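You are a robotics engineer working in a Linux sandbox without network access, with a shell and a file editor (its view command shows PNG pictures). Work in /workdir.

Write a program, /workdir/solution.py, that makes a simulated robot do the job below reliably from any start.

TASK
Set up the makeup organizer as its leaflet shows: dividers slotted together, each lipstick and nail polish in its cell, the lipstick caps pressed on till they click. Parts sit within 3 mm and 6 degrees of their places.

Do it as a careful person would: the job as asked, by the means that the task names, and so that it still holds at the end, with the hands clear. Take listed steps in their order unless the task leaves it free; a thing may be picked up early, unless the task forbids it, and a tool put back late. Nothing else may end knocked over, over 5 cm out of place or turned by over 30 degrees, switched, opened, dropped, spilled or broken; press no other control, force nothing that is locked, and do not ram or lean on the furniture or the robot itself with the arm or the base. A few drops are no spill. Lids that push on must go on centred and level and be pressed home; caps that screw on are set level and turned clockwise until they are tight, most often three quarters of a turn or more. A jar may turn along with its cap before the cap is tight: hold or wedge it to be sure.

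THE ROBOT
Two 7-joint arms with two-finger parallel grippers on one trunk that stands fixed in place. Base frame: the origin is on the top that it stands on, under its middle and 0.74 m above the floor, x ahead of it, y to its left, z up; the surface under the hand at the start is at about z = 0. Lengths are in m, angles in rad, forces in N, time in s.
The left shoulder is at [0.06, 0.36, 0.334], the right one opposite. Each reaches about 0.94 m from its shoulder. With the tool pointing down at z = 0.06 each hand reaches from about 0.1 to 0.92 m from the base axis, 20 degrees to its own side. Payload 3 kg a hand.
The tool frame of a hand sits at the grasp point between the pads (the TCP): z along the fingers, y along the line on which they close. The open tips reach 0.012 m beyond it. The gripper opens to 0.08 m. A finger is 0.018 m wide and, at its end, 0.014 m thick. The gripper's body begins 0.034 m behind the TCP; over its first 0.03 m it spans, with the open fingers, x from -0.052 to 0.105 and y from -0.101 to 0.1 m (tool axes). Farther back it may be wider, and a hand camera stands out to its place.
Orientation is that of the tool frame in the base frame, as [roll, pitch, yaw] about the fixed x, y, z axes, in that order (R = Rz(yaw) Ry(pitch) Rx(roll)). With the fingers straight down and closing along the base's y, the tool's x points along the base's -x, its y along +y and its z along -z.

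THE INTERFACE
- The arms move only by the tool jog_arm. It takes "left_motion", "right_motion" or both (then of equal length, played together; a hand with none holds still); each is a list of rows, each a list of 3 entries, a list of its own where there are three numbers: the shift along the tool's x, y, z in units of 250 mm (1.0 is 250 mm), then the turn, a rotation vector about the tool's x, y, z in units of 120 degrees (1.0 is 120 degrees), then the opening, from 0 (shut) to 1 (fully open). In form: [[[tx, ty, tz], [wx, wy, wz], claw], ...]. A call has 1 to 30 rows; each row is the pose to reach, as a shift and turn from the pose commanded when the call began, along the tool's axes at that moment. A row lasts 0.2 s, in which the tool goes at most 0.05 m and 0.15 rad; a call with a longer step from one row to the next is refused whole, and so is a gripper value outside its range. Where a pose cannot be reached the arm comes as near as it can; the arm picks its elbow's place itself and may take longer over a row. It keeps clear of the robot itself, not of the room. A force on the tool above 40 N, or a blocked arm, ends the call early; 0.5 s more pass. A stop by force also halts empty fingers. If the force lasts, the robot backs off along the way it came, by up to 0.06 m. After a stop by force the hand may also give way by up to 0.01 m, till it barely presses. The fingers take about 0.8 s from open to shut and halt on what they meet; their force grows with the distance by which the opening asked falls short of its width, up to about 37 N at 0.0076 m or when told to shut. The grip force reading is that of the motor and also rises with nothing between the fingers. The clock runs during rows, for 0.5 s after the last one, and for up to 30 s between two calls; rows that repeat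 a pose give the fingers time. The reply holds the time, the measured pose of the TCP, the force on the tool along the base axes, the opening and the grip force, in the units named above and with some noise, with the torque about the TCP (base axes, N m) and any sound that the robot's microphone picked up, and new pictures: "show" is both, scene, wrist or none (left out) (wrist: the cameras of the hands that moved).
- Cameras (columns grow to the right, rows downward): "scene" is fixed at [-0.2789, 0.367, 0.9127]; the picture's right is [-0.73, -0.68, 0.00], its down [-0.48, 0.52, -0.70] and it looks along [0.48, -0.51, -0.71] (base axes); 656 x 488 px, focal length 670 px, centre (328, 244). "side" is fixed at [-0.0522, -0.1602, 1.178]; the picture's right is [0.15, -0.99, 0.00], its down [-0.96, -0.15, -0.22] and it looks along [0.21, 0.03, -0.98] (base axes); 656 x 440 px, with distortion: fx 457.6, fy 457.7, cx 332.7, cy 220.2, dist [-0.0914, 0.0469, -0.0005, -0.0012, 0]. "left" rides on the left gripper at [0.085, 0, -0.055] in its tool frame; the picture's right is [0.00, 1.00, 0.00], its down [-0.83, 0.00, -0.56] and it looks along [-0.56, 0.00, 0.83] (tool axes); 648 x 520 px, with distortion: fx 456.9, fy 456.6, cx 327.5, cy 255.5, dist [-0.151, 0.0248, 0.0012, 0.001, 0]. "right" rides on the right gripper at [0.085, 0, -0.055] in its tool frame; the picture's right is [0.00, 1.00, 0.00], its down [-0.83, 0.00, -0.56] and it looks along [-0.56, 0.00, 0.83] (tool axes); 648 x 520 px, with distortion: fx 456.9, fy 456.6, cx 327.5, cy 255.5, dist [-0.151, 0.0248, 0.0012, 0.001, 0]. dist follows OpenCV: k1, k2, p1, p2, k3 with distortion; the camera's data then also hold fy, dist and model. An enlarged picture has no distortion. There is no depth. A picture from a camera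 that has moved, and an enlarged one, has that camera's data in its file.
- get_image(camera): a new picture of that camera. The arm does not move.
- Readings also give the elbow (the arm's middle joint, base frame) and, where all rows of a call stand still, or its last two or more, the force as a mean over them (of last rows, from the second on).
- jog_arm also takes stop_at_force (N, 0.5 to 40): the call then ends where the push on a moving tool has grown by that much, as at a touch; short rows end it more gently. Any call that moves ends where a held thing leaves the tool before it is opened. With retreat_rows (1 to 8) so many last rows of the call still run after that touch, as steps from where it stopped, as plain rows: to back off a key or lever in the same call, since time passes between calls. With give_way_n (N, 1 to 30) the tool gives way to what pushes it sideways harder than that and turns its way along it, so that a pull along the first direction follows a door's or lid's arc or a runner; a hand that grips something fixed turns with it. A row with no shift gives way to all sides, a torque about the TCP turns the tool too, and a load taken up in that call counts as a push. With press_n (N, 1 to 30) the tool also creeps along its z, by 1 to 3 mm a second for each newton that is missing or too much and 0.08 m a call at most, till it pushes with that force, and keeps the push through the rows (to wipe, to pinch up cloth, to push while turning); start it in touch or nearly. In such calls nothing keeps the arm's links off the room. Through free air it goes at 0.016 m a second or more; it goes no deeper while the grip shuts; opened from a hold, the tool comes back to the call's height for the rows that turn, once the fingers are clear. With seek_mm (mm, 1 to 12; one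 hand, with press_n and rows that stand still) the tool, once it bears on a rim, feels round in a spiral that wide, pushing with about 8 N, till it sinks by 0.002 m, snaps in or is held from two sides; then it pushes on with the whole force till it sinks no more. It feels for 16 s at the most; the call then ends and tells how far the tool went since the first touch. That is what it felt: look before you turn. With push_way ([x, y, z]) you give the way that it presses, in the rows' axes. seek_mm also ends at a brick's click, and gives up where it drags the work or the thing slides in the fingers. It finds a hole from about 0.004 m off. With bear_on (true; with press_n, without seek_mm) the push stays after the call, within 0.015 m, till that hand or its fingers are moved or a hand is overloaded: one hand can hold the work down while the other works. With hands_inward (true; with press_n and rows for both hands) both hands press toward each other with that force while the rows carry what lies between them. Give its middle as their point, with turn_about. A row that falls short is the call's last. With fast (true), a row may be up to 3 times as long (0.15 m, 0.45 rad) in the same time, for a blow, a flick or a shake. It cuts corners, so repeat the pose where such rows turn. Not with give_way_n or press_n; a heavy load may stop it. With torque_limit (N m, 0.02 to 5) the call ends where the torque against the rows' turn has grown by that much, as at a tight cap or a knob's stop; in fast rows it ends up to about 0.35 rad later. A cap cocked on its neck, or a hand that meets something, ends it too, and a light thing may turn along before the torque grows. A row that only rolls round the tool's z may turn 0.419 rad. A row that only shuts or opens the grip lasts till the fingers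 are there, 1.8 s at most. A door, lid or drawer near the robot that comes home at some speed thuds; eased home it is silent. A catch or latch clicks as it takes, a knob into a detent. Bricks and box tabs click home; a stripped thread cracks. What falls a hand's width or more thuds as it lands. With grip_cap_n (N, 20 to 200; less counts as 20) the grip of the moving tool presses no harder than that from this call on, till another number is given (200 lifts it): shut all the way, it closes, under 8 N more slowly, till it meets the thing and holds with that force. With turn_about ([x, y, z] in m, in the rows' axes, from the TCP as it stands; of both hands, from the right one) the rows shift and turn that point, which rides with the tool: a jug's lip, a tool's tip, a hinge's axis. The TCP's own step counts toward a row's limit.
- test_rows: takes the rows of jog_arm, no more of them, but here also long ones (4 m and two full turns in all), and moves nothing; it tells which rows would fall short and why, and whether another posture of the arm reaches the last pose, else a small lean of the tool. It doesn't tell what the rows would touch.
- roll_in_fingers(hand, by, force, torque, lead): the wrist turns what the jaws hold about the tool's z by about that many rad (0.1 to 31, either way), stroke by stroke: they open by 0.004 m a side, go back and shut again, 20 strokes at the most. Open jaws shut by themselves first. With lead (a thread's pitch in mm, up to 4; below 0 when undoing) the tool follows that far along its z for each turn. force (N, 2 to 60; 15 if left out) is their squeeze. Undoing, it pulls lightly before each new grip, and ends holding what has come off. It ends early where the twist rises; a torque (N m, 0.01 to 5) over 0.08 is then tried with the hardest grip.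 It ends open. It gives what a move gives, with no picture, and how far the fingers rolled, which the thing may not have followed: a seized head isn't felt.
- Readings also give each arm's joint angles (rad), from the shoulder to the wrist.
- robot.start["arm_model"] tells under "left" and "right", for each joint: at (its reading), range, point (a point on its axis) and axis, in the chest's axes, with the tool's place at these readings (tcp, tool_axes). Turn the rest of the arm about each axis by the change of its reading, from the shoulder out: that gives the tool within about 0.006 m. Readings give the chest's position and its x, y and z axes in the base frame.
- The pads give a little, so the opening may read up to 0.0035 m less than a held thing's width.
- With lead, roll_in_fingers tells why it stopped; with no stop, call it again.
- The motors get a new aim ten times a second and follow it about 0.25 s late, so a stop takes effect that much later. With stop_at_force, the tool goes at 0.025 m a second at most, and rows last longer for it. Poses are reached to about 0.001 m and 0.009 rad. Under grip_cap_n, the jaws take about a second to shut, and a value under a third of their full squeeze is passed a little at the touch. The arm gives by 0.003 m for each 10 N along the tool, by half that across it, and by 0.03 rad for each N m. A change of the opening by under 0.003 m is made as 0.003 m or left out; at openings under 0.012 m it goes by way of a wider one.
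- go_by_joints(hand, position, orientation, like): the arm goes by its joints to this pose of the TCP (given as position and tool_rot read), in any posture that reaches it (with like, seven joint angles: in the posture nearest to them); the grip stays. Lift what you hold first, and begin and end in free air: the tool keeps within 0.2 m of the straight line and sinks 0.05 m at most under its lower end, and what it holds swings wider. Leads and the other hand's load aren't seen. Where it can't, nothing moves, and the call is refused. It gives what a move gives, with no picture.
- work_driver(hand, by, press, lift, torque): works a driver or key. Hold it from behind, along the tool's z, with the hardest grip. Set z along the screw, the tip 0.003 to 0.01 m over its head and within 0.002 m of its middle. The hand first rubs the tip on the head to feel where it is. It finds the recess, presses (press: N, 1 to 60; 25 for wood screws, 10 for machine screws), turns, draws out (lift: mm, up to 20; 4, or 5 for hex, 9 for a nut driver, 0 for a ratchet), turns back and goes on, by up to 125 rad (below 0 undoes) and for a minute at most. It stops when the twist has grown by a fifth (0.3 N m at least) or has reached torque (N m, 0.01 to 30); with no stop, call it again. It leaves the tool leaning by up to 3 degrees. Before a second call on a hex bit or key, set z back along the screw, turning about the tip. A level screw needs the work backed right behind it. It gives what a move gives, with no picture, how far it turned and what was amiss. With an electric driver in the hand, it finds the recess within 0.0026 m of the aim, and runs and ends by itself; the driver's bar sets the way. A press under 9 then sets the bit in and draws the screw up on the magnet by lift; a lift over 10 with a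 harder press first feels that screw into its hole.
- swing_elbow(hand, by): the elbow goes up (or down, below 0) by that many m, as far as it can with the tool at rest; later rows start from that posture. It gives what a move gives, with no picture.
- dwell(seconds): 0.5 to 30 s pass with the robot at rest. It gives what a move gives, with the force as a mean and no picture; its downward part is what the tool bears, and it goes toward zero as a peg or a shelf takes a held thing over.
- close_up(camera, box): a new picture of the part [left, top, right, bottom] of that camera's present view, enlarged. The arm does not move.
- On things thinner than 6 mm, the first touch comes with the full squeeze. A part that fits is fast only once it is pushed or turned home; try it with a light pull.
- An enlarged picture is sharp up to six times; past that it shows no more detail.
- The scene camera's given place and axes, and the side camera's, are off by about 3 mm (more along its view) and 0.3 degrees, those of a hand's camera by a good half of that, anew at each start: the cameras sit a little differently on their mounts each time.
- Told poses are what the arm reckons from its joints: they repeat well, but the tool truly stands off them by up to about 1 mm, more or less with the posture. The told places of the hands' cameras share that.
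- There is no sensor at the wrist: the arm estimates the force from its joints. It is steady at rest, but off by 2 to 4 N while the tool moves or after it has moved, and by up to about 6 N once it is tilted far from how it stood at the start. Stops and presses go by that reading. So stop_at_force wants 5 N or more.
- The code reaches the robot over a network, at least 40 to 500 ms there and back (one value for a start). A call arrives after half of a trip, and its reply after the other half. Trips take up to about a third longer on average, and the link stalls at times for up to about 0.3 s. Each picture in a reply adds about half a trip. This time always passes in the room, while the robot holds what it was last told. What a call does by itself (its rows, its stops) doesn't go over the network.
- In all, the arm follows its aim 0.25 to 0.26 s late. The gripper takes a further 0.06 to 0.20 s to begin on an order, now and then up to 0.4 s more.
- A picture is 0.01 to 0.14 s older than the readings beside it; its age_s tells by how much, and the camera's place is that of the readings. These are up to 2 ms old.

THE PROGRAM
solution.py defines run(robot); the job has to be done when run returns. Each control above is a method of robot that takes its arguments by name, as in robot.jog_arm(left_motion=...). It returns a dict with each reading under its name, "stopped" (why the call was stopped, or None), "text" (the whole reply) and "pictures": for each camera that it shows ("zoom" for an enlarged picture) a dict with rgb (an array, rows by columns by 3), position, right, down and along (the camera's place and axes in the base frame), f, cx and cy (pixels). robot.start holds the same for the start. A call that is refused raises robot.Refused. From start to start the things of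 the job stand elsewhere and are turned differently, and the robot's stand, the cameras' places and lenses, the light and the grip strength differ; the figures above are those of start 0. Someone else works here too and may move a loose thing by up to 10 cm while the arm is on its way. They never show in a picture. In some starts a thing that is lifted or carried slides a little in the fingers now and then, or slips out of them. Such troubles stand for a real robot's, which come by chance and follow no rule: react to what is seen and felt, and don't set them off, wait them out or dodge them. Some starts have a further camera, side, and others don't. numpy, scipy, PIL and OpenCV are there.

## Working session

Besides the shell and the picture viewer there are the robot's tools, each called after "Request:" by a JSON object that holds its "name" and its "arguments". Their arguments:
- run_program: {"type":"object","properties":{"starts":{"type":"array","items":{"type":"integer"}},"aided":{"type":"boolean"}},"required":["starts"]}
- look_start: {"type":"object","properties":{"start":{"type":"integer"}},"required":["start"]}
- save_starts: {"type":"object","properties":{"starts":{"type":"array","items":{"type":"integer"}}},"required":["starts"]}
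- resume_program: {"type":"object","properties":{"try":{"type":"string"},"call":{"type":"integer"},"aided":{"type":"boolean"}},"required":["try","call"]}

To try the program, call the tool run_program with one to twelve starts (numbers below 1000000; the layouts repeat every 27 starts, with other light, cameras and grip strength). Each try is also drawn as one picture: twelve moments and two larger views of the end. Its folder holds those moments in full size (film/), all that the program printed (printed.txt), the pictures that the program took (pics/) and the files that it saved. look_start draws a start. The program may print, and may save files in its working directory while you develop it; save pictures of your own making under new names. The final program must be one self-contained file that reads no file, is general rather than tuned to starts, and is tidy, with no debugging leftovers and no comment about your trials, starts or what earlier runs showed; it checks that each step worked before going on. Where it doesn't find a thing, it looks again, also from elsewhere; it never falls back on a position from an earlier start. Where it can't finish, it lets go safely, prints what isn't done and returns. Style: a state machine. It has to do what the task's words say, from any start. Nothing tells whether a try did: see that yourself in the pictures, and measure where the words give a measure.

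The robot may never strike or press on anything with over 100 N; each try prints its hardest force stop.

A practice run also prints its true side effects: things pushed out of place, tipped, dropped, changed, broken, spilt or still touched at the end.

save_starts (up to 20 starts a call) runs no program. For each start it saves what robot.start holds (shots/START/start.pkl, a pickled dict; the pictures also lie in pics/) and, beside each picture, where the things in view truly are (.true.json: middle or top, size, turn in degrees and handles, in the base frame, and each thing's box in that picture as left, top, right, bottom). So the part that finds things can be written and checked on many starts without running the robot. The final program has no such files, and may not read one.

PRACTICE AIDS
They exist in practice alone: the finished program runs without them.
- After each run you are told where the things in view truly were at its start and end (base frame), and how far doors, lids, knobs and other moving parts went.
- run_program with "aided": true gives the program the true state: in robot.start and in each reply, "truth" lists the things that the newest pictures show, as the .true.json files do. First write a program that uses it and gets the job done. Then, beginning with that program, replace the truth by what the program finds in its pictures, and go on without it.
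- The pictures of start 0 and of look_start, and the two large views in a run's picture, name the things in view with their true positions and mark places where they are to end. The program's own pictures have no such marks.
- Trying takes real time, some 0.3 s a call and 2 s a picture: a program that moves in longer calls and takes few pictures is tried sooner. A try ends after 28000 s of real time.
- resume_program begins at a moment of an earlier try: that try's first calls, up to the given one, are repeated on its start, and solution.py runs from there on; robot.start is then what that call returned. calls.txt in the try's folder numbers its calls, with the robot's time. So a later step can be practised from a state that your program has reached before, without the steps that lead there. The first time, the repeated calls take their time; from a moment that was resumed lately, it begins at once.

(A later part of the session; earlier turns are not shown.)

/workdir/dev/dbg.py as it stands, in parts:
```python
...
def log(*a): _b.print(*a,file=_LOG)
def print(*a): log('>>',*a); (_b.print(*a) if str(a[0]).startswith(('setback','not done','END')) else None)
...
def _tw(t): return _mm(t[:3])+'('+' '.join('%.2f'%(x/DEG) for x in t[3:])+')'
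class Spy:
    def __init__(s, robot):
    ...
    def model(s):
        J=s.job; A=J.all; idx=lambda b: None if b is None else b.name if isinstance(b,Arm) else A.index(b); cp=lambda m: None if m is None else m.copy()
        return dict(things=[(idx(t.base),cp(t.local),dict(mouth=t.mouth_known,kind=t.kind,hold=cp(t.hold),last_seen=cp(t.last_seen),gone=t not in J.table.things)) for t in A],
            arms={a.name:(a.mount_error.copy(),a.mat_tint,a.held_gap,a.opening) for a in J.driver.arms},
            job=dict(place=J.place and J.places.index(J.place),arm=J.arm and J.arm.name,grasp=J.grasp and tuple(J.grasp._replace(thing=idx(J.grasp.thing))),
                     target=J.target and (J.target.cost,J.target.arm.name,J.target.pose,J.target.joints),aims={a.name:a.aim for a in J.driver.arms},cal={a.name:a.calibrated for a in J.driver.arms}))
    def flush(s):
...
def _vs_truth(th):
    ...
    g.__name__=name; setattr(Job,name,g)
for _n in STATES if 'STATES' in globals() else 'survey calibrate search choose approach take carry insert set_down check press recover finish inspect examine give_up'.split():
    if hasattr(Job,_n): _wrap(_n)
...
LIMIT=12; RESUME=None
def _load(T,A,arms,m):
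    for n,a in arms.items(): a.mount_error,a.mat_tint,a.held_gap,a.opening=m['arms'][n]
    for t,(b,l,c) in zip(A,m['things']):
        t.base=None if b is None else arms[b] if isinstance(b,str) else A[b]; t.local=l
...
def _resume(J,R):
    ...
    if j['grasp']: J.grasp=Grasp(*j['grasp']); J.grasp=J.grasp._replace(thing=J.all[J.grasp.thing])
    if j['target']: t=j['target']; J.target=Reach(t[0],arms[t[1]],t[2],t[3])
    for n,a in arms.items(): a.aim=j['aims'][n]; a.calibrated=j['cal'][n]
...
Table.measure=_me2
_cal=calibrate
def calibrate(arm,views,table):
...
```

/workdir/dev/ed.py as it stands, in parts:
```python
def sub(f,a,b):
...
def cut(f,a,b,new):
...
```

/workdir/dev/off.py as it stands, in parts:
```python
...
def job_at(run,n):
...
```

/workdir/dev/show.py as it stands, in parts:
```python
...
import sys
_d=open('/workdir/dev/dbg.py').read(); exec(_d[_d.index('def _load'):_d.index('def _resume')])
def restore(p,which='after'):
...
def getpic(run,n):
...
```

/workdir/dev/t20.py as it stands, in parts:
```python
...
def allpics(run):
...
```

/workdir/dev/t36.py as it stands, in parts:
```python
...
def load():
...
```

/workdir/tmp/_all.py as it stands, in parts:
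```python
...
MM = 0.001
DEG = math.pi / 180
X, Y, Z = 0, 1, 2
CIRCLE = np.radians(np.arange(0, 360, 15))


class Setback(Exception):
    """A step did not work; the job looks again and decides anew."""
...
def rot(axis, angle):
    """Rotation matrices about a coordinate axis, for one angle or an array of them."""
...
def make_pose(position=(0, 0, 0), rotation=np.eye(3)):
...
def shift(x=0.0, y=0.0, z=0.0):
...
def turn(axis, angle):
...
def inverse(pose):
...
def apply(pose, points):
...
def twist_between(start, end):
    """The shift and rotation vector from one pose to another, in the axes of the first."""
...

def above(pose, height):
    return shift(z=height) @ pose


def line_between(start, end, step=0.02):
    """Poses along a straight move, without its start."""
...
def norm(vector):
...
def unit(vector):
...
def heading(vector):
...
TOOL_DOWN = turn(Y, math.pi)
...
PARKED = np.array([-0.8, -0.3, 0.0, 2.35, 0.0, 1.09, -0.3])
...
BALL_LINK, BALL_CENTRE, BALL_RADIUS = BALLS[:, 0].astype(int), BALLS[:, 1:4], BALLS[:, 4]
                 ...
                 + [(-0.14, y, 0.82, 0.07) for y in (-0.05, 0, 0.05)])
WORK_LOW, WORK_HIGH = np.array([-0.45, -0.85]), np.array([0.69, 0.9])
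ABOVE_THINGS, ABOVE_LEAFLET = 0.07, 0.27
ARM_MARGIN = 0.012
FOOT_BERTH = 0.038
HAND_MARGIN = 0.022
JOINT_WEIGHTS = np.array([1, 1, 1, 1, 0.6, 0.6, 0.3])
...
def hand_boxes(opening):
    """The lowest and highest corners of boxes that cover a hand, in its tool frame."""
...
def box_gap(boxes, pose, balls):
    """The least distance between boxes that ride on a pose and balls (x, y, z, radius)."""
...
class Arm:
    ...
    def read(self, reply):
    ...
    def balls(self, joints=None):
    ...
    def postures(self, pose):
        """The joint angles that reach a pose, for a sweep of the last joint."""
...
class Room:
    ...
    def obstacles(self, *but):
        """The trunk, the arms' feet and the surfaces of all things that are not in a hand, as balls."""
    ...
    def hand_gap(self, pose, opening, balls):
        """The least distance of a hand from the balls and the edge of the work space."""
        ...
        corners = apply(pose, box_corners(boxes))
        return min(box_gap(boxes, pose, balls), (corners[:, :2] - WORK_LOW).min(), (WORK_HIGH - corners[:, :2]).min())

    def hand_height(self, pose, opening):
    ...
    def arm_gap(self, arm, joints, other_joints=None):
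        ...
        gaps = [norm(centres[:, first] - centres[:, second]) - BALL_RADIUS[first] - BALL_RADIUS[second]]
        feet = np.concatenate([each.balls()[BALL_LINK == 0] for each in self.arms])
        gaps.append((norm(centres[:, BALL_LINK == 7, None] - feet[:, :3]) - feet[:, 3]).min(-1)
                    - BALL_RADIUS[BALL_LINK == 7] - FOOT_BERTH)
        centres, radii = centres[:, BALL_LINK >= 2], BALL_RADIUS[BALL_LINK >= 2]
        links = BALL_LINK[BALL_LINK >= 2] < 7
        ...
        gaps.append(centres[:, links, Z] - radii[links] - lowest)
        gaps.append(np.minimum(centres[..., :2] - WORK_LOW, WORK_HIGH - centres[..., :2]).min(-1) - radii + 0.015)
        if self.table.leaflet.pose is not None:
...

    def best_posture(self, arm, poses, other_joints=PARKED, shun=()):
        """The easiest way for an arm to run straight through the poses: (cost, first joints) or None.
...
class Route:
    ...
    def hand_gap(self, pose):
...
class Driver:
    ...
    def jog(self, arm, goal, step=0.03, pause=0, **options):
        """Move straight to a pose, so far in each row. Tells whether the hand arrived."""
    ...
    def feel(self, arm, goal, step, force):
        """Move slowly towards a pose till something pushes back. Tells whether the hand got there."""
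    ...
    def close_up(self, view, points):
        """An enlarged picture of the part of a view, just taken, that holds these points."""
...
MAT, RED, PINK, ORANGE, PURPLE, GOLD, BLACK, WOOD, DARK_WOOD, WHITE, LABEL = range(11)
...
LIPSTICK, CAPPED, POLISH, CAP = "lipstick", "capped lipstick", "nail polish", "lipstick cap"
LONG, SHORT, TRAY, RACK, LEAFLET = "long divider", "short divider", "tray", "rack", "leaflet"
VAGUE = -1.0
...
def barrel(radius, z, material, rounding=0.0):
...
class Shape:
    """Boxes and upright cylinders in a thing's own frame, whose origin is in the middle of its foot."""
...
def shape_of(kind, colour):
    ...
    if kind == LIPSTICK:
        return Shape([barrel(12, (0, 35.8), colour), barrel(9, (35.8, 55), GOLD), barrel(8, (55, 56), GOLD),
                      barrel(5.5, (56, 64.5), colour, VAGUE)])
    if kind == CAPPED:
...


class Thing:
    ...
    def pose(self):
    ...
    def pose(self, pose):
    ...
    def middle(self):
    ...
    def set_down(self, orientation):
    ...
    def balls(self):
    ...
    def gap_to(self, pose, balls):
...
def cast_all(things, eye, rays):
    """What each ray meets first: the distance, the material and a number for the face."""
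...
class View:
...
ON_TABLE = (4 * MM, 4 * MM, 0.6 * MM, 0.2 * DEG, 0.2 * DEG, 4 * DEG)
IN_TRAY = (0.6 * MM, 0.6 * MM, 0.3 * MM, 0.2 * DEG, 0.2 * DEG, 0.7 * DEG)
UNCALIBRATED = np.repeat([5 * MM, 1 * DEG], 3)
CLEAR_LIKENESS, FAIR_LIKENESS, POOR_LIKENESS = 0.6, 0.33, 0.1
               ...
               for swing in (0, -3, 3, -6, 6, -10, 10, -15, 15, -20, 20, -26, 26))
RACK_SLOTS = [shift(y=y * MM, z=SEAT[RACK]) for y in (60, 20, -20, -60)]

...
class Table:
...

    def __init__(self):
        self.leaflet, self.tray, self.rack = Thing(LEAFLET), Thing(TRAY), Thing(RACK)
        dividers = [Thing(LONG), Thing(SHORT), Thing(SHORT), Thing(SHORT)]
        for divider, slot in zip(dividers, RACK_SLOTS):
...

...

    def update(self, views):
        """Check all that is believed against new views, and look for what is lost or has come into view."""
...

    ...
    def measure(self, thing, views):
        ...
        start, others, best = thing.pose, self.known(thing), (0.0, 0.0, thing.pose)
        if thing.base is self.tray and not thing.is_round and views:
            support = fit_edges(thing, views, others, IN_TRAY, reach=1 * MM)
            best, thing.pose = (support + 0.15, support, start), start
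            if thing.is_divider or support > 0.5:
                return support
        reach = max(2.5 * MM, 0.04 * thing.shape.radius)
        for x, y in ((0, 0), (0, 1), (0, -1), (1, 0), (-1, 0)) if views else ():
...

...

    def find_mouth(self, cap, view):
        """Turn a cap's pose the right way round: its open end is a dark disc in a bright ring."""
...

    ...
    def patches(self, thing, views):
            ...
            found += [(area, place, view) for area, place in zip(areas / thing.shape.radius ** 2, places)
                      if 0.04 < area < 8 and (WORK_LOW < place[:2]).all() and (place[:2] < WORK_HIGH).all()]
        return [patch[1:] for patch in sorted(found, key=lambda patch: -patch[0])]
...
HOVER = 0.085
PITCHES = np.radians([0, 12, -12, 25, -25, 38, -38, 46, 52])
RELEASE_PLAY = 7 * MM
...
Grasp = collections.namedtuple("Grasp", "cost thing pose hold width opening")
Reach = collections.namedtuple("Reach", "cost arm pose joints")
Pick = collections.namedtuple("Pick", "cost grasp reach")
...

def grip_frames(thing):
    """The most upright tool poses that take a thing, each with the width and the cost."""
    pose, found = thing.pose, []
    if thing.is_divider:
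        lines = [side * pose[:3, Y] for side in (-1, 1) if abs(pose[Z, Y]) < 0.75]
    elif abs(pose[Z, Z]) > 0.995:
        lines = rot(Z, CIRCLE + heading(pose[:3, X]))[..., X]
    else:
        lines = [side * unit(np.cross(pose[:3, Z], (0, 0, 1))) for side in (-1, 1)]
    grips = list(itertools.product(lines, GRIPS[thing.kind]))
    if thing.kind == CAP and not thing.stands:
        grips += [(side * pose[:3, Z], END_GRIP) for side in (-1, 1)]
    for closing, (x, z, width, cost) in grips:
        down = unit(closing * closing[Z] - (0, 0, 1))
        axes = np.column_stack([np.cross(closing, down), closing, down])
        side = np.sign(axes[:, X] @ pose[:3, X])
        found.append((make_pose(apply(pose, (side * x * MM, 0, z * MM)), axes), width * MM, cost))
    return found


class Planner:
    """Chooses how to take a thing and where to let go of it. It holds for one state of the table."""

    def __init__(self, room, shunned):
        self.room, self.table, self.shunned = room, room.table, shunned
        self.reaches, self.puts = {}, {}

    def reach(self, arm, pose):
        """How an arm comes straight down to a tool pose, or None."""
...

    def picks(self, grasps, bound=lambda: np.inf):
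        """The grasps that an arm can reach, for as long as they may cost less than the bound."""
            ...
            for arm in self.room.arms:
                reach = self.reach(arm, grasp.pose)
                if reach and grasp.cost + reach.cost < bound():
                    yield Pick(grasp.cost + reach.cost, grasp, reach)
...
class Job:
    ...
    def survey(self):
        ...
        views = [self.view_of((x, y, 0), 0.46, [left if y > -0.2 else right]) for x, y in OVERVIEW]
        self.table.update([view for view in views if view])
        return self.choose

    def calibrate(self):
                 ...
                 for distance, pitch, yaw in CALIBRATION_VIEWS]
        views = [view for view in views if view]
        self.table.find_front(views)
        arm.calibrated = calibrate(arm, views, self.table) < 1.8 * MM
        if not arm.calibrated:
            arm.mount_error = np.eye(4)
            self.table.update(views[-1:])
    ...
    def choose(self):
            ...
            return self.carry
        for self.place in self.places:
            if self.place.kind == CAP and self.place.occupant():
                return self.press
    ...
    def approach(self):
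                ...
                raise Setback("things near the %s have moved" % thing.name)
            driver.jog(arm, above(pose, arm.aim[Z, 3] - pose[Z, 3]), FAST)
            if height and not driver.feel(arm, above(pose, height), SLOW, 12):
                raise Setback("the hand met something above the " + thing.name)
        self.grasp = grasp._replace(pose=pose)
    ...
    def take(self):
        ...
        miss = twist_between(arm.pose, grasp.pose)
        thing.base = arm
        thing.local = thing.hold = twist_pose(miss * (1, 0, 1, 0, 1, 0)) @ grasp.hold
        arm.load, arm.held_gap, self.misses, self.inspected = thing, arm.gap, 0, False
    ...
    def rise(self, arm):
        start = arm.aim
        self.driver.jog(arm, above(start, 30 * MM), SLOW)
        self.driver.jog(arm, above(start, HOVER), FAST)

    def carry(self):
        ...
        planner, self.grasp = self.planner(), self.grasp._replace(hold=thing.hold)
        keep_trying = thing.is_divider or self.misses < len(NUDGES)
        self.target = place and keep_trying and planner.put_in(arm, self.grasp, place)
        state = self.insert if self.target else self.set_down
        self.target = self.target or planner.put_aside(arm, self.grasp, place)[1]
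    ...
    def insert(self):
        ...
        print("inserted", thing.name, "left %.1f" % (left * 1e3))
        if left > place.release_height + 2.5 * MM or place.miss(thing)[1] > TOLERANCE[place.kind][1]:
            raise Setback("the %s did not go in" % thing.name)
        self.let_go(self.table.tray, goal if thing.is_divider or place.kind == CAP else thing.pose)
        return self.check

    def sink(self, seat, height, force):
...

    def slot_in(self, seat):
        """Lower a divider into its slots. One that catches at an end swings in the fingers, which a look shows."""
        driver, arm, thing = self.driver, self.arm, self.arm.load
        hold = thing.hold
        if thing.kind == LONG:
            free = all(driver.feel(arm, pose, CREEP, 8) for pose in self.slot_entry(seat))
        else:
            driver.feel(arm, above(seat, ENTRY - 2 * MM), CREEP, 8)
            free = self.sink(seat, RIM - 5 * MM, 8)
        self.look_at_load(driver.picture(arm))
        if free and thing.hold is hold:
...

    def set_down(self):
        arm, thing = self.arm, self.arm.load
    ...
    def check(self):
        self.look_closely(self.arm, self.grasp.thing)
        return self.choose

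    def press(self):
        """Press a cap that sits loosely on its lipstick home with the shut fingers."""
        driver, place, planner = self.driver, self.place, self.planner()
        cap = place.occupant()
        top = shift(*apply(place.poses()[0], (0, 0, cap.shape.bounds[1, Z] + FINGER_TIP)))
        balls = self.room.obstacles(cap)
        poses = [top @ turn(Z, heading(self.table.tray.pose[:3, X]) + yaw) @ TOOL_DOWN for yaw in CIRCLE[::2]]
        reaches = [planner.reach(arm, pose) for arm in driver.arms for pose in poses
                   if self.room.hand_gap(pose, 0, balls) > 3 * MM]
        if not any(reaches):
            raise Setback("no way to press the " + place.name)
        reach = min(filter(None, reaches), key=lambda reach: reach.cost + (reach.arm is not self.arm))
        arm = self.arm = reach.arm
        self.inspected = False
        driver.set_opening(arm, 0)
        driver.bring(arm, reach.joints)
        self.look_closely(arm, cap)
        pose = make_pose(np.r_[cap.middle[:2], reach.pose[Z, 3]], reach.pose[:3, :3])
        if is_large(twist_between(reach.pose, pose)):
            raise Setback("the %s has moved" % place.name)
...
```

```bash
cd /workdir/dev; export OMP_NUM_THREADS=1; cat ed.py; cp -r src /workdir/tmp/src_019; cat > /tmp/e.py <<'E'
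import sys; sys.path.insert(0,'/workdir/dev')
from ed import *
sub('b',"WORK_LOW, WORK_HIGH = np.array([-0.45, -0.85]), np.array([0.69, 0.9])\n",
 "# The robot keeps its hands out of these balls round the foot of each arm, given from the shoulder.\nBERTH = np.array([(0, 0, z, 0.106) for z in (-0.3, -0.265, -0.23, -0.195)] + [(-0.07, 0, -0.29, 0.106)])\n")
sub('b',"FOOT_BERTH = 0.038\n","")
sub('b',"""        feet = np.concatenate([each.balls()[BALL_LINK == 0] for each in self.arms])
        gaps.append((norm(centres[:, BALL_LINK == 7, None] - feet[:, :3]) - feet[:, 3]).min(-1)
                    - BALL_RADIUS[BALL_LINK == 7] - FOOT_BERTH)
""","""        berth = np.concatenate([BERTH + np.append(each.shoulder, 0) for each in self.arms])
        gaps.append((norm(centres[:, BALL_LINK == 7, None] - berth[:, :3]) - berth[:, 3]).min(-1)
                    - BALL_RADIUS[BALL_LINK == 7] + ARM_MARGIN)
""")
sub('b',"        return min(box_gap(boxes, pose, balls), (corners[:, :2] - WORK_LOW).min(), (WORK_HIGH - corners[:, :2]).min())",
 "        return min(box_gap(boxes, pose, balls), self.table.inside(corners).min())")
sub('b',"np.minimum(centres[..., :2] - WORK_LOW, WORK_HIGH - centres[..., :2]).min(-1) - radii + 0.015","self.table.inside(centres) - radii + 0.015")
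sub('f',"if 0.04 < area < 8 and (WORK_LOW < place[:2]).all() and (place[:2] < WORK_HIGH).all()]","if 0.04 < area < 8 and self.inside(place) > 0]")
sub('f',"RACK_SLOTS = [","WORK_SPACE = ((-0.45, -0.85), (0.69, 0.9))\nWALL_MARGIN = 10 * MM\nRACK_SLOTS = [")
sub('f',"""    def __init__(self):
        self.leaflet,""","""    def __init__(self):
        self.low, self.high = np.array(WORK_SPACE)
        self.leaflet,""")
sub('f',"""    def update(self, views):""",'''    def inside(self, points):
        """How far points are from the edge of the work space."""
        return np.minimum(points[..., :2] - self.low, self.high - points[..., :2]).min(-1)

    def find_wall(self, views):
        """Let the work space reach as far ahead as the mat does, which ends at the wall."""
        xs, ys = np.arange(0.55, 0.9, 2 * MM), np.arange(-0.75, 0.5, 0.02)
        points, votes = np.array([(x, y, 0) for x in xs for y in ys]), 0
        for view in views:
            bare = view.shows(points) & (cast_all(self.known(), view.eye, unit(points - view.eye))[1] == MAT)
            votes += (bare * (view.share(MAT, view.project(points)) - 0.5)).reshape(len(xs), -1).sum(1)
        if np.sum(votes) and np.cumsum(votes).max() > 50:
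            self.high[X] = xs[np.cumsum(votes).argmax()] - WALL_MARGIN

    def update(self, views):''')
sub('h',"""        self.table.update([view for view in views if view])
        return self.choose
""","""        views = [view for view in views if view]
        self.table.update(views)
        self.table.find_wall(views)
        return self.choose
""")
sub('d',"""        return Shape([barrel(12, (0, 35.8), colour), barrel(9, (35.8, 55), GOLD), barrel(8, (55, 56), GOLD),
                      barrel(5.5, (56, 64.5), colour, VAGUE)])""","""        return Shape([barrel(12, (0, 35.8), colour), barrel(9, (35.8, 54.8), GOLD), barrel(7.8, (54.8, 56), GOLD),
                      barrel(6.2, (56, 60), colour, VAGUE), barrel(5, (60, 64.8), colour, VAGUE)])""")
E
python3 /tmp/e.py; python3 - <<'E'
s=open('/workdir/dev/dbg.py').read()
s=s.replace("return dict(things=[","return dict(high=J.table.high.copy(),things=[").replace("def _load(T,A,arms,m):\n","def _load(T,A,arms,m):\n    T.high=m.get('high',T.high)\n")
open('/workdir/dev/dbg.py','w').write(s)
E
cat t34.py; cat > /tmp/a.py <<'E'
from off import *
from show import *
for d in sorted(glob.glob('/workdir/runs/019_*')):
    run=os.path.basename(d); ps=[p for p in (getpic(run,n) for n in allpics(run)[:6]) if p['tag']=='survey']
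    T,_,_=restore(getpic(run,allpics(run)[8]),'after'); vs=[restore(p)[1] for p in ps]; t=time.time(); T.find_wall(vs); print(run[9:],T.high[0].round(3),end='; ')
print(time.time()-t)
E
./py /tmp/a.py
```

```text
def sub(f,a,b):
    f='/workdir/dev/src/'+[x for x in __import__('os').listdir('/workdir/dev/src') if x.startswith(f)][0] if len(f)==1 else f
    s=open(f).read(); assert s.count(a)==1,(f,s.count(a),a); open(f,'w').write(s.replace(a,b,1))
def cut(f,a,b,new):
    f='/workdir/dev/src/'+[x for x in __import__('os').listdir('/workdir/dev/src') if x.startswith(f)][0] if len(f)==1 else f
    s=open(f).read(); assert s.count(a)==1,(f,s.count(a),a); i=s.index(a); j=s.index(b,i+1) if b else len(s); open(f,'w').write(s[:i]+new+s[j:])
# teleport the rest of the job from a saved state; optional random re-placement of one cap
from off import *
import multiprocessing as mp
def play(J,verbose=False,stop=None):
    T=J.table; out=[]
    for step in range(40):
        place=next((p for p in J.places if not p.is_done()),None)
        if place is None or (stop and stop()): return True,out
        placed=[p.occupant() for p in J.places]; things=[p for p in place.parts if p in T.parts and p not in placed]
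        t0=time.time()
        try: pick,pl=J.next_pick(things,place)
        except Setback as e: return False,out+[str(e)]
        th=pick.grasp.thing; arm=pick.reach.arm; P=J.planner(); J.picks[th]+=1
        put=pl and P.put_in(arm,pick.grasp,pl)
        if put:
            th.put_on(T.tray,pl.nearest_pose(th))
            if pl.kind==CAP: T.parts.remove(th); pl.lipstick.become(CAPPED)
            if verbose or pick.cost>4: out.append('%s %.1f'%(th.name[-8:],pick.cost))
        else:
            use,put=P.put_aside(arm,pick.grasp,pl)
            if put is None: return False,out+['no put']
            th.put_on(None,put.pose@pick.grasp.hold)
            out.append('%s%s %s w%.0f c%.1f/%.1f u%.1f up%.0f (%.0fs)'%('EARLY/CLEAR '*(pl is None),th.name[-8:],arm.name[0],pick.grasp.width*1e3,pick.cost,put.cost,use,th.pose[2,2],time.time()-t0))
    return False,out+['endless']
def first_state(run):
    for f in sorted(glob.glob('/workdir/runs/%s/s*.pkl'%run)):
        R=pickle.load(open(f,'rb'))
        if R['state']=='approach': return int(f[-8:-4])
def whole(run):
    J=job_at(run,first_state(run))
    for p in J.table.parts: p.mouth_known=True
    t0=time.time(); ok,out=play(J); return run,ok,'%.0fs'%(time.time()-t0),out
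if __name__=='__main__':
    with mp.Pool(2) as P:
        for r in P.imap(whole,sys.argv[1:]): print(*r,flush=True)
0 0.736; 1 0.738; 12 0.732; 13 0.732; 14 0.734; 15 0.736; 16 0.734; 17 0.688; 18 0.734; 2 0.736; 3 0.738; 5 0.738; 0.02150416374206543
```

```bash
cd /workdir/dev; export OMP_NUM_THREADS=1; cat > t37.py <<'E'
from off import *
def last_state(run): return int(sorted(glob.glob('/workdir/runs/%s/s*.pkl'%run))[-1][-8:-4])
def why(J,th,show=8):
    P=J.planner(); G=P.grasps(th); print('  ',th.name,th.middle.round(3),'axis',th.pose[:3,2].round(2),'grasps',len(G))
    k=0
    for g in G:
        r=[P.reach(a,g.pose) for a in J.driver.arms]
        if any(r) and k<show: k+=1; print('      w%.0f tilt %.0f cam %.0f cost %.1f'%(g.width*1e3,tilt(g.pose)/DEG,heading(g.pose[:3,0])/DEG,g.cost),[x and round(x.cost,1) for x in r])
if __name__=='__main__':
  for run,w in(('019_start2',.736),('019_start3',.738),('019_start15',.736),('019_start17',.688)):
    J=job_at(run,last_state(run)); J.table.high[0]=w; print(run)
    for th in J.table.parts:
        if th.base is None and (th.kind==CAP or th.middle[0]>0.6): why(J,th,4)
E
./py t37.py
```

```text
019_start2
   orange nail polish [ 0.627 -0.397  0.036] axis [-0. -0.  1.] grasps 44
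      w17 tilt 12 cam 153 cost 0.1 [None, np.float64(0.9)]
      w17 tilt 12 cam 168 cost 0.2 [None, np.float64(1.2)]
      w17 tilt 0 cam -87 cost 0.3 [None, np.float64(1.1)]
      w17 tilt 25 cam -117 cost 0.3 [None, np.float64(0.5)]
019_start3
   lipstick cap [ 0.078 -0.229  0.012] axis [-0.74  0.67 -0.  ] grasps 4
      w35 tilt 25 cam 48 cost 1.0 [np.float64(1.8), None]
019_start15
   orange nail polish [ 0.613 -0.294  0.036] axis [-0. -0.  1.] grasps 48
      w17 tilt 12 cam -79 cost 0.1 [None, np.float64(0.7)]
      w17 tilt 12 cam -94 cost 0.1 [None, np.float64(0.5)]
      w17 tilt 25 cam -94 cost 0.2 [None, np.float64(0.7)]
      w17 tilt 25 cam -109 cost 0.2 [None, np.float64(0.5)]
   lipstick cap [ 0.467 -0.112  0.012] axis [-0.77 -0.64  0.  ] grasps 0
   lipstick cap [ 0.12  -0.469  0.012] axis [-0.54 -0.84  0.  ] grasps 4
019_start17
   lipstick cap [ 0.161 -0.445  0.012] axis [0.94 0.33 0.  ] grasps 6
```

```bash
cd /workdir/dev; export OMP_NUM_THREADS=1; cat > /tmp/a.py <<'E'
from t37 import *
for run,w,pt in(('019_start15',.736,(0.12,-0.469)),('019_start17',.688,(0.161,-0.445))):
    J=job_at(run,last_state(run)); J.table.high[0]=w; room=J.room; L,R=J.driver.arms; print(run,R.shoulder,R.limits.T)
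    th=min(J.table.parts,key=lambda t:norm(t.middle[:2]-pt)); balls=room.obstacles(th); print('axis',heading(th.pose[:3,2])/DEG,'radial',heading(th.middle-R.shoulder)/DEG)
    for arm,park in((R,PARKED),(L,PARKED),(L,np.array([-0.8,-0.9,0,1.2,0,1.09,-.3]))):
        print(arm.name,park)
        for pitch in(-25,-12,0,12,25,38,52,60):
            s=''
            for yaw in range(-180,180,10):
                pose=shift(*th.middle[:2],0.0175)@turn(Z,(yaw+180)*DEG)@TOOL_DOWN@turn(Y,pitch*DEG)
                hg=room.hand_gap(pose,0.035,balls)>0.002
                s+= '.' if not hg else '#' if room.best_posture(arm,[above(pose,HOVER),pose],park) else '+' if room.best_posture(arm,[pose],park) else '-' if len(arm.postures(pose)) else ' '
            print('%4d'%pitch,s)
print('     '+''.join('|%-8d'%y for y in range(-180,180,90)))
E
./py /tmp/a.py
```

```text
019_start15 [ 0.06  -0.36   0.334] [[-2.862 -1.728 -2.862  0.105 -2.862 -0.576 -3.648]
 [ 2.862  1.728  2.862  3.037  2.862  3.124  2.077]]
axis -122.8762114936003 radial -60.98501051315415
right [-0.8  -0.3   0.    2.35  0.    1.09 -0.3 ]
 -25 .........++++++-....................
 -12 ..........----......................
   0 ....................................
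  12 ....................................
  25 ....................................
  38 ..........................---------.
  52 .........................-----------
  60 .........................-----------
left [-0.8  -0.3   0.    2.35  0.    1.09 -0.3 ]
 -25 .........       ....................
 -12 ..........    ......................
   0 ....................................
  12 ....................................
  25 ....................................
  38 ..........................         .
  52 .........................           
  60 .........................           
left [-0.8  -0.9   0.    1.2   0.    1.09 -0.3 ]
 -25 .........       ....................
 -12 ..........    ......................
   0 ....................................
  12 ....................................
  25 ....................................
  38 ..........................         .
  52 .........................           
  60 .........................           
019_start17 [ 0.06  -0.36   0.334] [[-2.862 -1.728 -2.862  0.105 -2.862 -0.576 -3.648]
 [ 2.862  1.728  2.862  3.037  2.862  3.124  2.077]]
axis 19.498040695778965 radial -39.95139507041553
right [-0.8  -0.3   0.    2.35  0.    1.09 -0.3 ]
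 -25 ..........-+++++++-.................
 -12 ............+++++...................
   0 ..............-.....................
  12 ....................................
  25 ....................................
  38 --.........................---------
  52 --.........................---------
  60 ..........................----------
left [-0.8  -0.3   0.    2.35  0.    1.09 -0.3 ]
 -25 ..........         .................
 -12 ............     ...................
   0 .............. .....................
  12 ....................................
  25 ....................................
  38   .........................         
  52   .........................         
  60 ..........................          
left [-0.8  -0.9   0.    1.2   0.    1.09 -0.3 ]
 -25 ..........         .................
 -12 ............     ...................
   0 .............. .....................
  12 ....................................
  25 ....................................
  38   .........................         
  52   .........................         
  60 ..........................          
     |-180    |-90     |0       |90      
```

```bash
cd /workdir/dev; export OMP_NUM_THREADS=1; cat > t38.py <<'E'
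# dividers in hand: score of the no-slip fit and the best slip, against truth (hold as logged before the picture)
from t20 import *
import multiprocessing as mp
def one(run):
    out=[]; bad=False
    for n in allpics(run):
        p=pickle.load(open('/workdir/runs/%s/p%04d.pkl'%(run,n),'rb'))
        if p['tag']=='approach': bad=False; hold=None
        if p['tag'] not in('carry','insert') or p['f']<470 or not any(isinstance(b,str) and c['kind'] in(LONG,SHORT) for b,l,c in p['before']['things']): continue
        p=getpic(run,n); T,v,arms=restore(p,'before'); a=v.arm; th=a.load
        if hold is not None: th.hold=hold
        if th.middle[Z]<0.05: continue
        t=min([t for t in p['truth'] if t['name']==th.name],key=lambda t:norm(np.array(t['centre'])-th.middle))
        def err(): return norm((th.middle-t['centre']))*1e3, math.acos(min(1,th.pose[2,2]))/DEG-t['tilt']
        h0=th.hold; th.local=h0; e0=err()
        frame=a.pose@turn(Y,math.atan2(h0[X,Z],h0[Z,Z])); s0=fit_edges(th,[v],T.known(th),(*IN_HAND,0.4*DEG),frame,1*MM)
        s=T.measure_held(th,v); e1=err(); hold=th.hold
        out.append((run[4:],n,p['tag'][:3],th.kind[:5],round(th.middle[Z]*1e3),s0,s,hold is not h0,e0,e1,(twist_between(np.eye(4),th.local@inverse(h0))*S)[[0,2,4]]))
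    return out
if __name__=='__main__':
    runs=[os.path.basename(d) for g in sys.argv[1:] for d in sorted(glob.glob('/workdir/runs/'+g))]
    with mp.Pool(2) as P: R=sum(P.map(one,runs,1),[])
    print(len(R),'s0 of good holds',np.percentile([r[5] for r in R if r[8][0]<1.8 and abs(r[8][1])<1.5],[0,2,10,25,50]).round(2))
    for r in R:
        if r[7] or (r[9][0]>2.2 or abs(r[9][1])>2) and r[9][0]<9: print(*r[:5],'s %.2f>%.2f'%r[5:7],'SLIP'*r[7],'err %.1f/%.0f > %.1f/%.0f'%(*r[8],*r[9]),r[10].round(1))
E
./py t38.py '019_*' '018_*' | cut -c1-110
```

```text
311 s0 of good holds [0.57 0.61 0.66 0.8  0.86]
start12 196 car short 122 s 0.38>0.88 SLIP err 6.3/-14 > 0.8/1 [-2.  -0.5 14.3]
start14 100 ins long  55 s 0.59>0.72 SLIP err 1.3/0 > 3.5/1 [-2.   0.4  1.1]
start15 142 ins short 57 s 0.77>0.92 SLIP err 1.1/-2 > 0.7/0 [ 0.4  0.6 -2.2]
start17 164 ins short 109 s 0.80>0.90 SLIP err 1.1/0 > 0.9/0 [ 0.4  0.  -0.1]
start17 226 car short 132 s 0.76>0.87 SLIP err 1.1/-0 > 1.0/-1 [ 0.1 -0.2 -0.4]
start18 351 car short 107 s 0.66>0.77 SLIP err 0.7/0 > 2.1/0 [-1.2  1.5 -0.1]
start18 354 ins short 111 s 0.78>0.78  err 2.2/0 > 2.2/0 [-0. -0. -0.]
start18 358 ins short 60 s 0.82>0.82  err 2.4/0 > 2.4/0 [-0.1 -0.   0. ]
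start2 212 car short 108 s 0.83>0.83  err 2.2/0 > 2.3/0 [-0. -0. -0.]
start2 219 ins short 58 s 0.84>0.84  err 2.3/0 > 2.3/0 [ 0.1  0.  -0.1]
start10 178 ins short 107 s 0.78>0.93 SLIP err 2.0/-2 > 0.8/0 [ 0.2  0.7 -2.3]
start4 581 car short 105 s 0.70>0.83 SLIP err 3.9/-0 > 5.0/5 [ 0.2 -1.  -6.2]
start4 584 ins short 108 s 0.93>0.93  err 4.7/-5 > 4.6/-5 [ 0.1 -0.1 -0. ]
start4 588 ins short 56 s 0.91>0.91  err 5.2/-4 > 5.1/-4 [ 0.  -0.1  0. ]
start4 604 car short 112 s 0.93>0.93  err 4.1/-4 > 4.0/-4 [ 0.  -0.1 -0. ]
start4 607 ins short 107 s 0.93>0.93  err 5.1/-5 > 5.0/-5 [ 0.1 -0.1 -0. ]
start4 611 ins short 56 s 0.92>0.92  err 4.6/-3 > 4.6/-3 [ 0.  -0.1  0. ]
start4 627 car short 110 s 0.93>0.93  err 4.2/-3 > 4.1/-3 [ 0.  -0.1  0. ]
start4 630 ins short 108 s 0.93>0.93  err 4.7/-5 > 4.6/-5 [ 0.1 -0.1  0. ]
start4 634 ins short 56 s 0.92>0.92  err 4.6/-3 > 4.6/-3 [ 0.  -0.1  0. ]
start4 648 car short 115 s 0.40>0.79 SLIP err 9.2/-14 > 9.5/-14 [-1.7 -1.2  0.5]
start4 878 car short 104 s 0.57>0.78 SLIP err 6.0/1 > 4.9/1 [3.  1.3 0.3]
start4 881 ins short 108 s 0.72>0.82 SLIP err 4.8/-1 > 3.9/-2 [ 0.3 -0.1  2.4]
start4 885 ins short 57 s 0.78>0.78  err 4.5/-2 > 4.5/-2 [ 0.1 -0.  -0. ]
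start6 142 ins short 108 s 0.76>0.84 SLIP err 0.2/0 > 0.8/0 [ 0.4 -0.2  0.4]
start6 177 car short 107 s 0.72>0.83 SLIP err 0.5/-1 > 0.3/-0 [-0.2 -0.5 -0.4]
start7 138 ins short 56 s 0.62>0.88 SLIP err 2.4/-3 > 0.9/1 [ 0.8  0.7 -3.8]
```

```bash
cd /workdir/dev; export OMP_NUM_THREADS=1; cat > /tmp/e.py <<'E'
import sys; sys.path.insert(0,'/workdir/dev')
from ed import *
sub('a',"X, Y, Z = 0, 1, 2\n","X, Y, Z = 0, 1, 2\nUP = np.array([0.0, 0.0, 1.0])\n")
sub('a',"""def above(pose, height):
    return shift(z=height) @ pose""","""def above(pose, height, way=UP):
    return shift(*way * height) @ pose""")
# measuring
sub('f',"""        if thing.base is self.tray and not thing.is_round and views:
            support = fit_edges(thing, views, others, IN_TRAY, reach=1 * MM)
            best, thing.pose = (support + 0.15, support, start), start
            if thing.is_divider or support > 0.5:
                return support
""","""        if thing.base is self.tray and views:
            support = fit_edges(thing, views, others, IN_TRAY, reach=1 * MM)
            thing.pose = thing.pose if thing.is_round else start
            best = (support + 0.15, support, thing.pose)
            if thing.is_divider or support > (0.62 if thing.is_round else 0.5):
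                return support
""")
sub('f',"IN_TRAY = (0.6 * MM, 0.6 * MM, 0.3 * MM, 0.2 * DEG, 0.2 * DEG, 0.7 * DEG)\n",
"IN_TRAY = (0.45 * MM, 0.45 * MM, 0.3 * MM, 0.2 * DEG, 0.2 * DEG, 0.7 * DEG)\nPROPPED = (1 * MM, 0.4 * MM, 1.5 * MM, 0.3 * DEG, 2 * DEG, 0.5 * DEG)\n")
sub('f',"""    def find_mouth(self""",'''    def measure_seating(self, divider, seat, views):
        """Find from side views how high each end of a divider stands over its seat. Tells how sharp the fit is."""
        others, half = self.known(divider), divider.shape.bounds[1, X]
        divider.pose = seat
        support = fit_edges(divider, views, others, IN_TRAY, reach=1 * MM)
        best = (support + 0.1, support, seat)
        for first, second in itertools.product(np.arange(0, 29, 4) * MM, repeat=2):
            if best[0] > 0.85:
                break
            divider.pose = seat @ shift(z=(first + second) / 2) @ turn(Y, math.asin((first - second) / (2 * half)))
            support = fit_edges(divider, views, others, PROPPED, divider.pose, 1.5 * MM)
            best = max(best, (support, support, divider.pose), key=lambda fit: fit[0])
        _, support, divider.pose = best
        return support

    def find_mouth(self''')
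# planner
sub('g',"PITCHES = np.radians([0, 12, -12, 25, -25, 38, -38, 46, 52])","PITCHES = np.radians([0, 12, -12, 25, -25, 38, -34, 46, 52])\nSKEWS = np.radians([20, -20, 40, -40])")
sub('g','Reach = collections.namedtuple("Reach", "cost arm pose joints")','Reach = collections.namedtuple("Reach", "cost arm pose joints way")')
cut('g',"def grip_frames(thing):","class Planner:",'''def grip_frames(thing):
    """The most upright tool poses that take a thing, each with the width, the cost and a skew.

    A lying cap may be taken askew: the closing fingers turn it square.
    """
    pose, found = thing.pose, []
    if thing.is_divider:
        lines = [side * pose[:3, Y] for side in (-1, 1) if abs(pose[Z, Y]) < 0.75]
    elif abs(pose[Z, Z]) > 0.995:
        lines = rot(Z, CIRCLE + heading(pose[:3, X]))[..., X]
    else:
        lines = [side * unit(np.cross(pose[:3, Z], UP)) for side in (-1, 1)]
    grips = list(itertools.product(lines, GRIPS[thing.kind], [0]))
    if thing.kind == CAP and not thing.stands:
        grips += itertools.product([pose[:3, Z], -pose[:3, Z]], [END_GRIP], [0])
        grips += itertools.product(lines, GRIPS[CAP][1:2], SKEWS)
    for closing, (x, z, width, cost), skew in grips:
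        down = unit(closing * closing[Z] - UP)
        axes = np.column_stack([np.cross(closing, down), closing, down])
        side = np.sign(axes[:, X] @ pose[:3, X])
        found.append((make_pose(apply(pose, (side * x * MM, 0, z * MM)), axes), width * MM, cost + 3 * abs(skew), skew))
    return found


''')
cut('g',"    def reach(self, arm, pose):","    def picks(self",'''    def reach(self, arm, pose, way=UP):
        """How an arm comes down to a tool pose along a straight way, or None."""
        key = (arm.name, way is UP, *pose.round(3).ravel())
        if key not in self.reaches:
            self.reaches[key] = self.room.best_posture(arm, [above(pose, HOVER, way), pose], shun=self.shunned)
        return self.reaches[key] and Reach(self.reaches[key][0], arm, pose, self.reaches[key][1], way)

    def slanting_reach(self, arm, grasp):
        """Close to its own foot an arm has no room to rise straight up, but it can come in the way its hand leans."""
        way = UP - unit(grasp.pose[:3, Z] * (1, 1, 0))
        if tilt(grasp.pose) < 5 * DEG or norm((grasp.pose[:3, 3] - arm.shoulder)[:2]) > 0.25:
            return None
        reach = self.reach(arm, grasp.pose, way)
        if reach:
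            balls = around(self.room.obstacles(grasp.thing), grasp.thing.middle)
            for pose in line_between(grasp.pose, above(grasp.pose, HOVER, way), 0.01):
                if min(self.room.hand_gap(pose, grasp.opening, balls), grasp.thing.gap_to(pose @ grasp.hold, balls)) < 2 * MM:
                    return None
        return reach and reach._replace(cost=reach.cost + 0.5)

    def grasps(self, thing, obstacles=None):
        """The grasps that the surroundings leave room for, the best first."""
        room, own, found = self.room, thing.balls(), []
        balls = around(room.obstacles() if obstacles is None else obstacles, thing.middle)
        for (frame, width, cost, skew), pitch in itertools.product(grip_frames(thing), PITCHES):
            square = frame @ turn(Y, pitch)
            rise = max(0, TABLE_MARGIN - room.hand_height(square, width + 0.02))
            square = above(square, rise)
            if rise > 6.5 * MM or box_gap(hand_boxes(width + 3 * MM), square, own) < 0.8 * MM:
                continue
            pose = make_pose(square[:3, 3], rot(Z, skew) @ square[:3, :3])
            span = width * math.cos(skew) + thing.shape.bounds[1, Z] * abs(math.sin(skew))
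            gap, opening = max((room.hand_gap(pose, span + play, balls), span + play) for play in (0.009, 0.018))
            hold = inverse(square) @ thing.pose
            if thing.is_round:
                by_ends = abs(hold[Y, Z]) > 0.7
                hold = hold @ turn(Z, heading(hold[Z, :3]) if by_ends else heading(hold[Y, :3]) - math.pi / 2)
            if gap > 2 * MM:
                found.append(Grasp(cost + 0.5 * abs(pitch) + tightness(gap), thing, pose, hold, width, opening))
        return sorted(found, key=lambda grasp: grasp.cost)

''')
sub('g',"                reach = self.reach(arm, grasp.pose)\n                if reach and grasp","                reach = self.reach(arm, grasp.pose) or self.slanting_reach(arm, grasp)\n                if reach and grasp")
# job
sub('h',"""            driver.jog(arm, above(pose, arm.aim[Z, 3] - pose[Z, 3]), FAST)
            if height and not driver.feel(arm, above(pose, height), SLOW, 12):
""","""            driver.jog(arm, above(pose, arm.aim[Z, 3] - pose[Z, 3], self.target.way), FAST)
            if height and not driver.feel(arm, above(pose, height, self.target.way), SLOW, 12):
                driver.shunned.append((arm.name, self.target.joints))
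""")
sub('h',"""        start = arm.aim
        self.driver.jog(arm, above(start, 30 * MM), SLOW)
        self.driver.jog(arm, above(start, HOVER), FAST)
""","""        start, way = arm.aim, self.target.way if self.target and self.target.arm is arm else UP
        self.driver.jog(arm, above(start, 30 * MM, way), SLOW)
        self.driver.jog(arm, above(start, HOVER, way), FAST)
""")
sub('h',"""        keep_trying = thing.is_divider or self.misses < len(NUDGES)
        self.target = place and keep_trying and planner.put_in(arm, self.grasp, place)
""","""        self.target = place and self.misses < len(NUDGES) and planner.put_in(arm, self.grasp, place)
""")
sub('h',"""        if left > place.release_height + 2.5 * MM or place.miss(thing)[1] > TOLERANCE[place.kind][1]:
            raise Setback("the %s did not go in" % thing.name)
        self.let_go(self.table.tray, goal if thing.is_divider or place.kind == CAP else thing.pose)
        return self.check
""","""        if (left > place.release_height + (8 if thing.is_divider else 2.5) * MM
                or place.miss(thing)[1] > TOLERANCE[place.kind][1]):
            raise Setback("the %s did not go in" % thing.name)
        self.let_go(self.table.tray, goal if thing.is_divider or place.kind == CAP else thing.pose)
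        return self.check
""")
cut('h',"    def slot_in(self, seat):","    def set_down(self):",'''    def slot_in(self, seat):
        """Lower a divider into its slots, and push it home if it sticks near the bottom."""
        arm = self.arm
        entry = self.slot_entry(seat) if arm.load.kind == LONG else [above(seat, ENTRY - 2 * MM)]
        if all(self.driver.feel(arm, pose, CREEP, 8) for pose in entry):
            self.sink(seat, -2.5 * MM, 8)
            if 1 * MM < arm.pose[Z, 3] - seat[Z, 3] < 10 * MM:
                self.sink(seat, -5 * MM, 22)

''')
sub('h',"""        self.look_closely(self.arm, self.grasp.thing)
        return self.choose
""","""        self.look_closely(self.arm, self.grasp.thing)
        return self.choose

    def check_seating(self):
        \"\"\"Look at a divider from the side, since a hand sees it edge on and so cannot tell how deep it sits.\"\"\"
        divider, tray = self.unchecked_dividers()[0], self.table.tray
        view = self.view_of(divider.middle, 0.2, self.driver.arms, (-4, 6, -12),
                            heading(divider.pose[:3, X]) + np.radians([90, -90, 70, -70, 110, -110, 50, -50, 130, -130]))
        if view is None:
            raise Setback("no way to look at the " + divider.name)
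        self.table.update([view])
        if self.confirm(tray, [view]):
            views = [self.driver.close_up(view, np.concatenate([divider.skin, divider.skin + 0.02 * UP]))]
            if self.table.measure_seating(divider, divider.pose, views) > FAIR_FIT:
                divider.examined = True
                return self.choose
        self.driver.shunned.append((view.arm.name, view.arm.joints))
        raise Setback("the %s could not be seen in its slots" % divider.name)

    def unchecked_dividers(self):
        return [part for part in self.table.riders(self.table.tray) if part.is_divider and not part.examined]
""")
sub('h',"""        for self.place in self.places:
            if self.place.kind == CAP""","""        if self.unchecked_dividers():
            return self.check_seating
        for self.place in self.places:
            if self.place.kind == CAP""")
sub('h',"""        thing.base = arm
        thing.local = thing.hold""","""        thing.base, thing.examined = arm, thing.examined and not thing.is_divider
        thing.local = thing.hold""")
E
python3 /tmp/e.py; sed -i 's/mouth_known/examined/g' src/*.py dbg.py t34.py t35.py; python3 - <<'E'
s=open('/workdir/dev/dbg.py').read()
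s=s.replace("J.target.pose,J.target.joints)","J.target.pose,J.target.joints,J.target.way)").replace("t[2],t[3])","t[2],t[3],t[4] if len(t)>4 else UP)").replace("examine give_up'","examine give_up check_seating'")
s=s.replace("_cal=calibrate","""_ms=Table.measure_seating
def _ms2(s,th,seat,vs):
    r=_ms(s,th,seat,vs); log('      seating %s s=%.2f %s%s'%(th.name,r,_tw(twist_between(seat,th.pose)),_vs_truth(th))); return r
Table.measure_seating=_ms2
_cal=calibrate""")
open('/workdir/dev/dbg.py','w').write(s)
E
./py t37.py; cat resume.py
```

```text
019_start2
   orange nail polish [ 0.627 -0.397  0.036] axis [-0. -0.  1.] grasps 44
      w17 tilt 12 cam 153 cost 0.1 [None, np.float64(0.9)]
      w17 tilt 12 cam 168 cost 0.2 [None, np.float64(1.2)]
      w17 tilt 0 cam -87 cost 0.3 [None, np.float64(1.1)]
      w17 tilt 34 cam -117 cost 0.3 [None, np.float64(0.6)]
019_start3
   lipstick cap [ 0.078 -0.229  0.012] axis [-0.74  0.67 -0.  ] grasps 12
      w35 tilt 25 cam 48 cost 1.0 [np.float64(1.8), None]
      w35 tilt 34 cam 48 cost 1.1 [np.float64(2.0), None]
      w24 tilt 12 cam 98 cost 2.5 [np.float64(1.7), None]
      w24 tilt 25 cam 98 cost 2.5 [np.float64(1.7), None]
019_start15
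   orange nail polish [ 0.613 -0.294  0.036] axis [-0. -0.  1.] grasps 48
      w17 tilt 12 cam -79 cost 0.1 [None, np.float64(0.7)]
      w17 tilt 12 cam -94 cost 0.1 [None, np.float64(0.5)]
      w17 tilt 25 cam -94 cost 0.2 [None, np.float64(0.7)]
      w17 tilt 25 cam -109 cost 0.2 [None, np.float64(0.5)]
   lipstick cap [ 0.467 -0.112  0.012] axis [-0.77 -0.64  0.  ] grasps 0
   lipstick cap [ 0.12  -0.469  0.012] axis [-0.54 -0.84  0.  ] grasps 13
019_start17
   lipstick cap [ 0.161 -0.445  0.012] axis [0.94 0.33 0.  ] grasps 18
# resume.py RUN N [state] [extra.py]: build a dev solution that goes on from call N of that run
import sys,glob,pickle,base64,os
run,n=sys.argv[1],int(sys.argv[2]); R=pickle.load(open(glob.glob('/workdir/runs/%s/s%04d.pkl'%(run,n))[0],'rb')); R['n']=n
if len(sys.argv)>3 and sys.argv[3]!='-': R['state']=sys.argv[3]
open('/workdir/tmp/res.py','w').write('\nimport base64\nRESUME=pickle.loads(base64.b64decode(%r))\n'%base64.b64encode(pickle.dumps(R)))
os.system('./build.sh src/*.py dbg.py ../tmp/res.py '+' '.join(sys.argv[4:])); print(R['state'])
```

```bash
cd /workdir/dev; export OMP_NUM_THREADS=1; sed -i 's/r=\[P.reach(a,g.pose) for a/r=[P.reach(a,g.pose) or P.slanting_reach(a,g) for a/; s/x and round(x.cost,1)/x and float(round(x.cost,1))/' t37.py; cat > /tmp/a.py <<'E'
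from t37 import *
for run,n,w in(('019_start15',None,.736),('019_start17',None,.688),('019_start15',224,.736)):
    J=job_at(run,n or last_state(run)); J.table.high[0]=w; print(run,n)
    for th in J.table.parts:
        if th.base is None and th.kind==CAP and (not n or th.middle[0]>0.45): why(J,th,4)
T=J.table; print(T.tray.pose.round(3),T.leaflet.pose.round(3))
th=[t for t in T.parts if t.kind==CAP and t.middle[0]>.45][0]; room=J.room
for nm,balls in(('now',room.obstacles(th)),):
  for pitch in(-34,-25,-12,0,12,25,38,52,60):
    print('%4d'%pitch,' '.join('%3.0f'%(1e3*room.hand_gap(shift(*th.middle[:2],0.0175)@turn(Z,(yaw+180)*DEG)@TOOL_DOWN@turn(Y,pitch*DEG),0.045,balls)) for yaw in range(-180,180,15)))
print('    ',' '.join('%3d'%(y%360) for y in range(-180,180,15)),'axis',heading(th.pose[:3,2])/DEG)
E
./py /tmp/a.py
```

```text
019_start15 None
   lipstick cap [ 0.467 -0.112  0.012] axis [-0.77 -0.64  0.  ] grasps 0
   lipstick cap [ 0.12  -0.469  0.012] axis [-0.54 -0.84  0.  ] grasps 13
      w35 tilt 34 cam -33 cost 1.1 [None, 4.7]
019_start17 None
   lipstick cap [ 0.161 -0.445  0.012] axis [0.94 0.33 0.  ] grasps 18
      w24 tilt 34 cam -1 cost 1.6 [None, 4.0]
      w24 tilt 12 cam -21 cost 2.5 [None, 5.9]
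      w24 tilt 34 cam -21 cost 2.6 [None, 3.2]
019_start15 224
   lipstick cap [ 0.467 -0.111  0.012] axis [ 0.77  0.64 -0.  ] grasps 3
      w24 tilt 12 cam -160 cost 1.7 [0.3, 1.0]
      w24 tilt 0 cam 180 cost 2.3 [0.1, 0.3]
      w24 tilt 12 cam 180 cost 2.8 [0.3, 0.9]
[[-0.038  0.999 -0.002  0.368]
 [-0.999 -0.038 -0.002 -0.114]
 [-0.002  0.002  1.    -0.   ]
 [ 0.     0.     0.     1.   ]] [[ 0.865 -0.     0.501  0.51 ]
 [ 0.004  1.    -0.006 -0.019]
 [-0.501  0.007  0.865 -0.001]
 [ 0.     0.     0.     1.   ]]
 -34 -17 -15 -18 -16 -14 -26 -29 -37 -36 -35 -30 -24 -22 -23 -30 -34 -39 -36 -29 -24 -15 -16 -15 -16
 -25 -12  -6 -13  -9 -14 -24 -29 -32 -33 -31 -22 -27 -27 -23 -24 -28 -31 -32 -29 -24 -16  -9 -10  -9
 -12   5   6  -4 -10 -21 -27 -29 -30 -25 -20 -19 -25 -27 -21 -21 -20 -29 -31 -29 -24 -18 -13  -4   5
   0  13   3 -12 -16 -22 -27 -29 -28 -24 -18 -14 -16 -17 -18 -12 -16 -22 -27 -29 -28 -24 -18 -10   3
  12  -0  -6 -15 -20 -29 -31 -29 -24 -18 -13  -4  -2  -2  -2  -4 -10 -21 -27 -29 -30 -25 -20 -18  -7
  25 -12 -17 -23 -28 -31 -32 -29 -24 -16  -9  -3  -3  -3  -2  -3  -9 -14 -24 -29 -32 -33 -31 -22 -16
  38 -33 -34 -35 -39 -39 -36 -29 -24 -15 -11 -11 -11 -10 -10 -11 -10 -14 -26 -29 -37 -40 -37 -33 -33
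  52 -48 -50 -53 -41 -42 -42 -37 -28 -16 -18 -18 -18 -13 -18 -18 -18 -18 -30 -37 -39 -39 -40 -49 -49
  60 -38 -42 -45 -55 -42 -43 -37 -29 -21 -23 -23 -23 -20 -23 -23 -22 -22 -30 -37 -40 -41 -53 -45 -42
     180 195 210 225 240 255 270 285 300 315 330 345   0  15  30  45  60  75  90 105 120 135 150 165 axis 39.836938586170774
```

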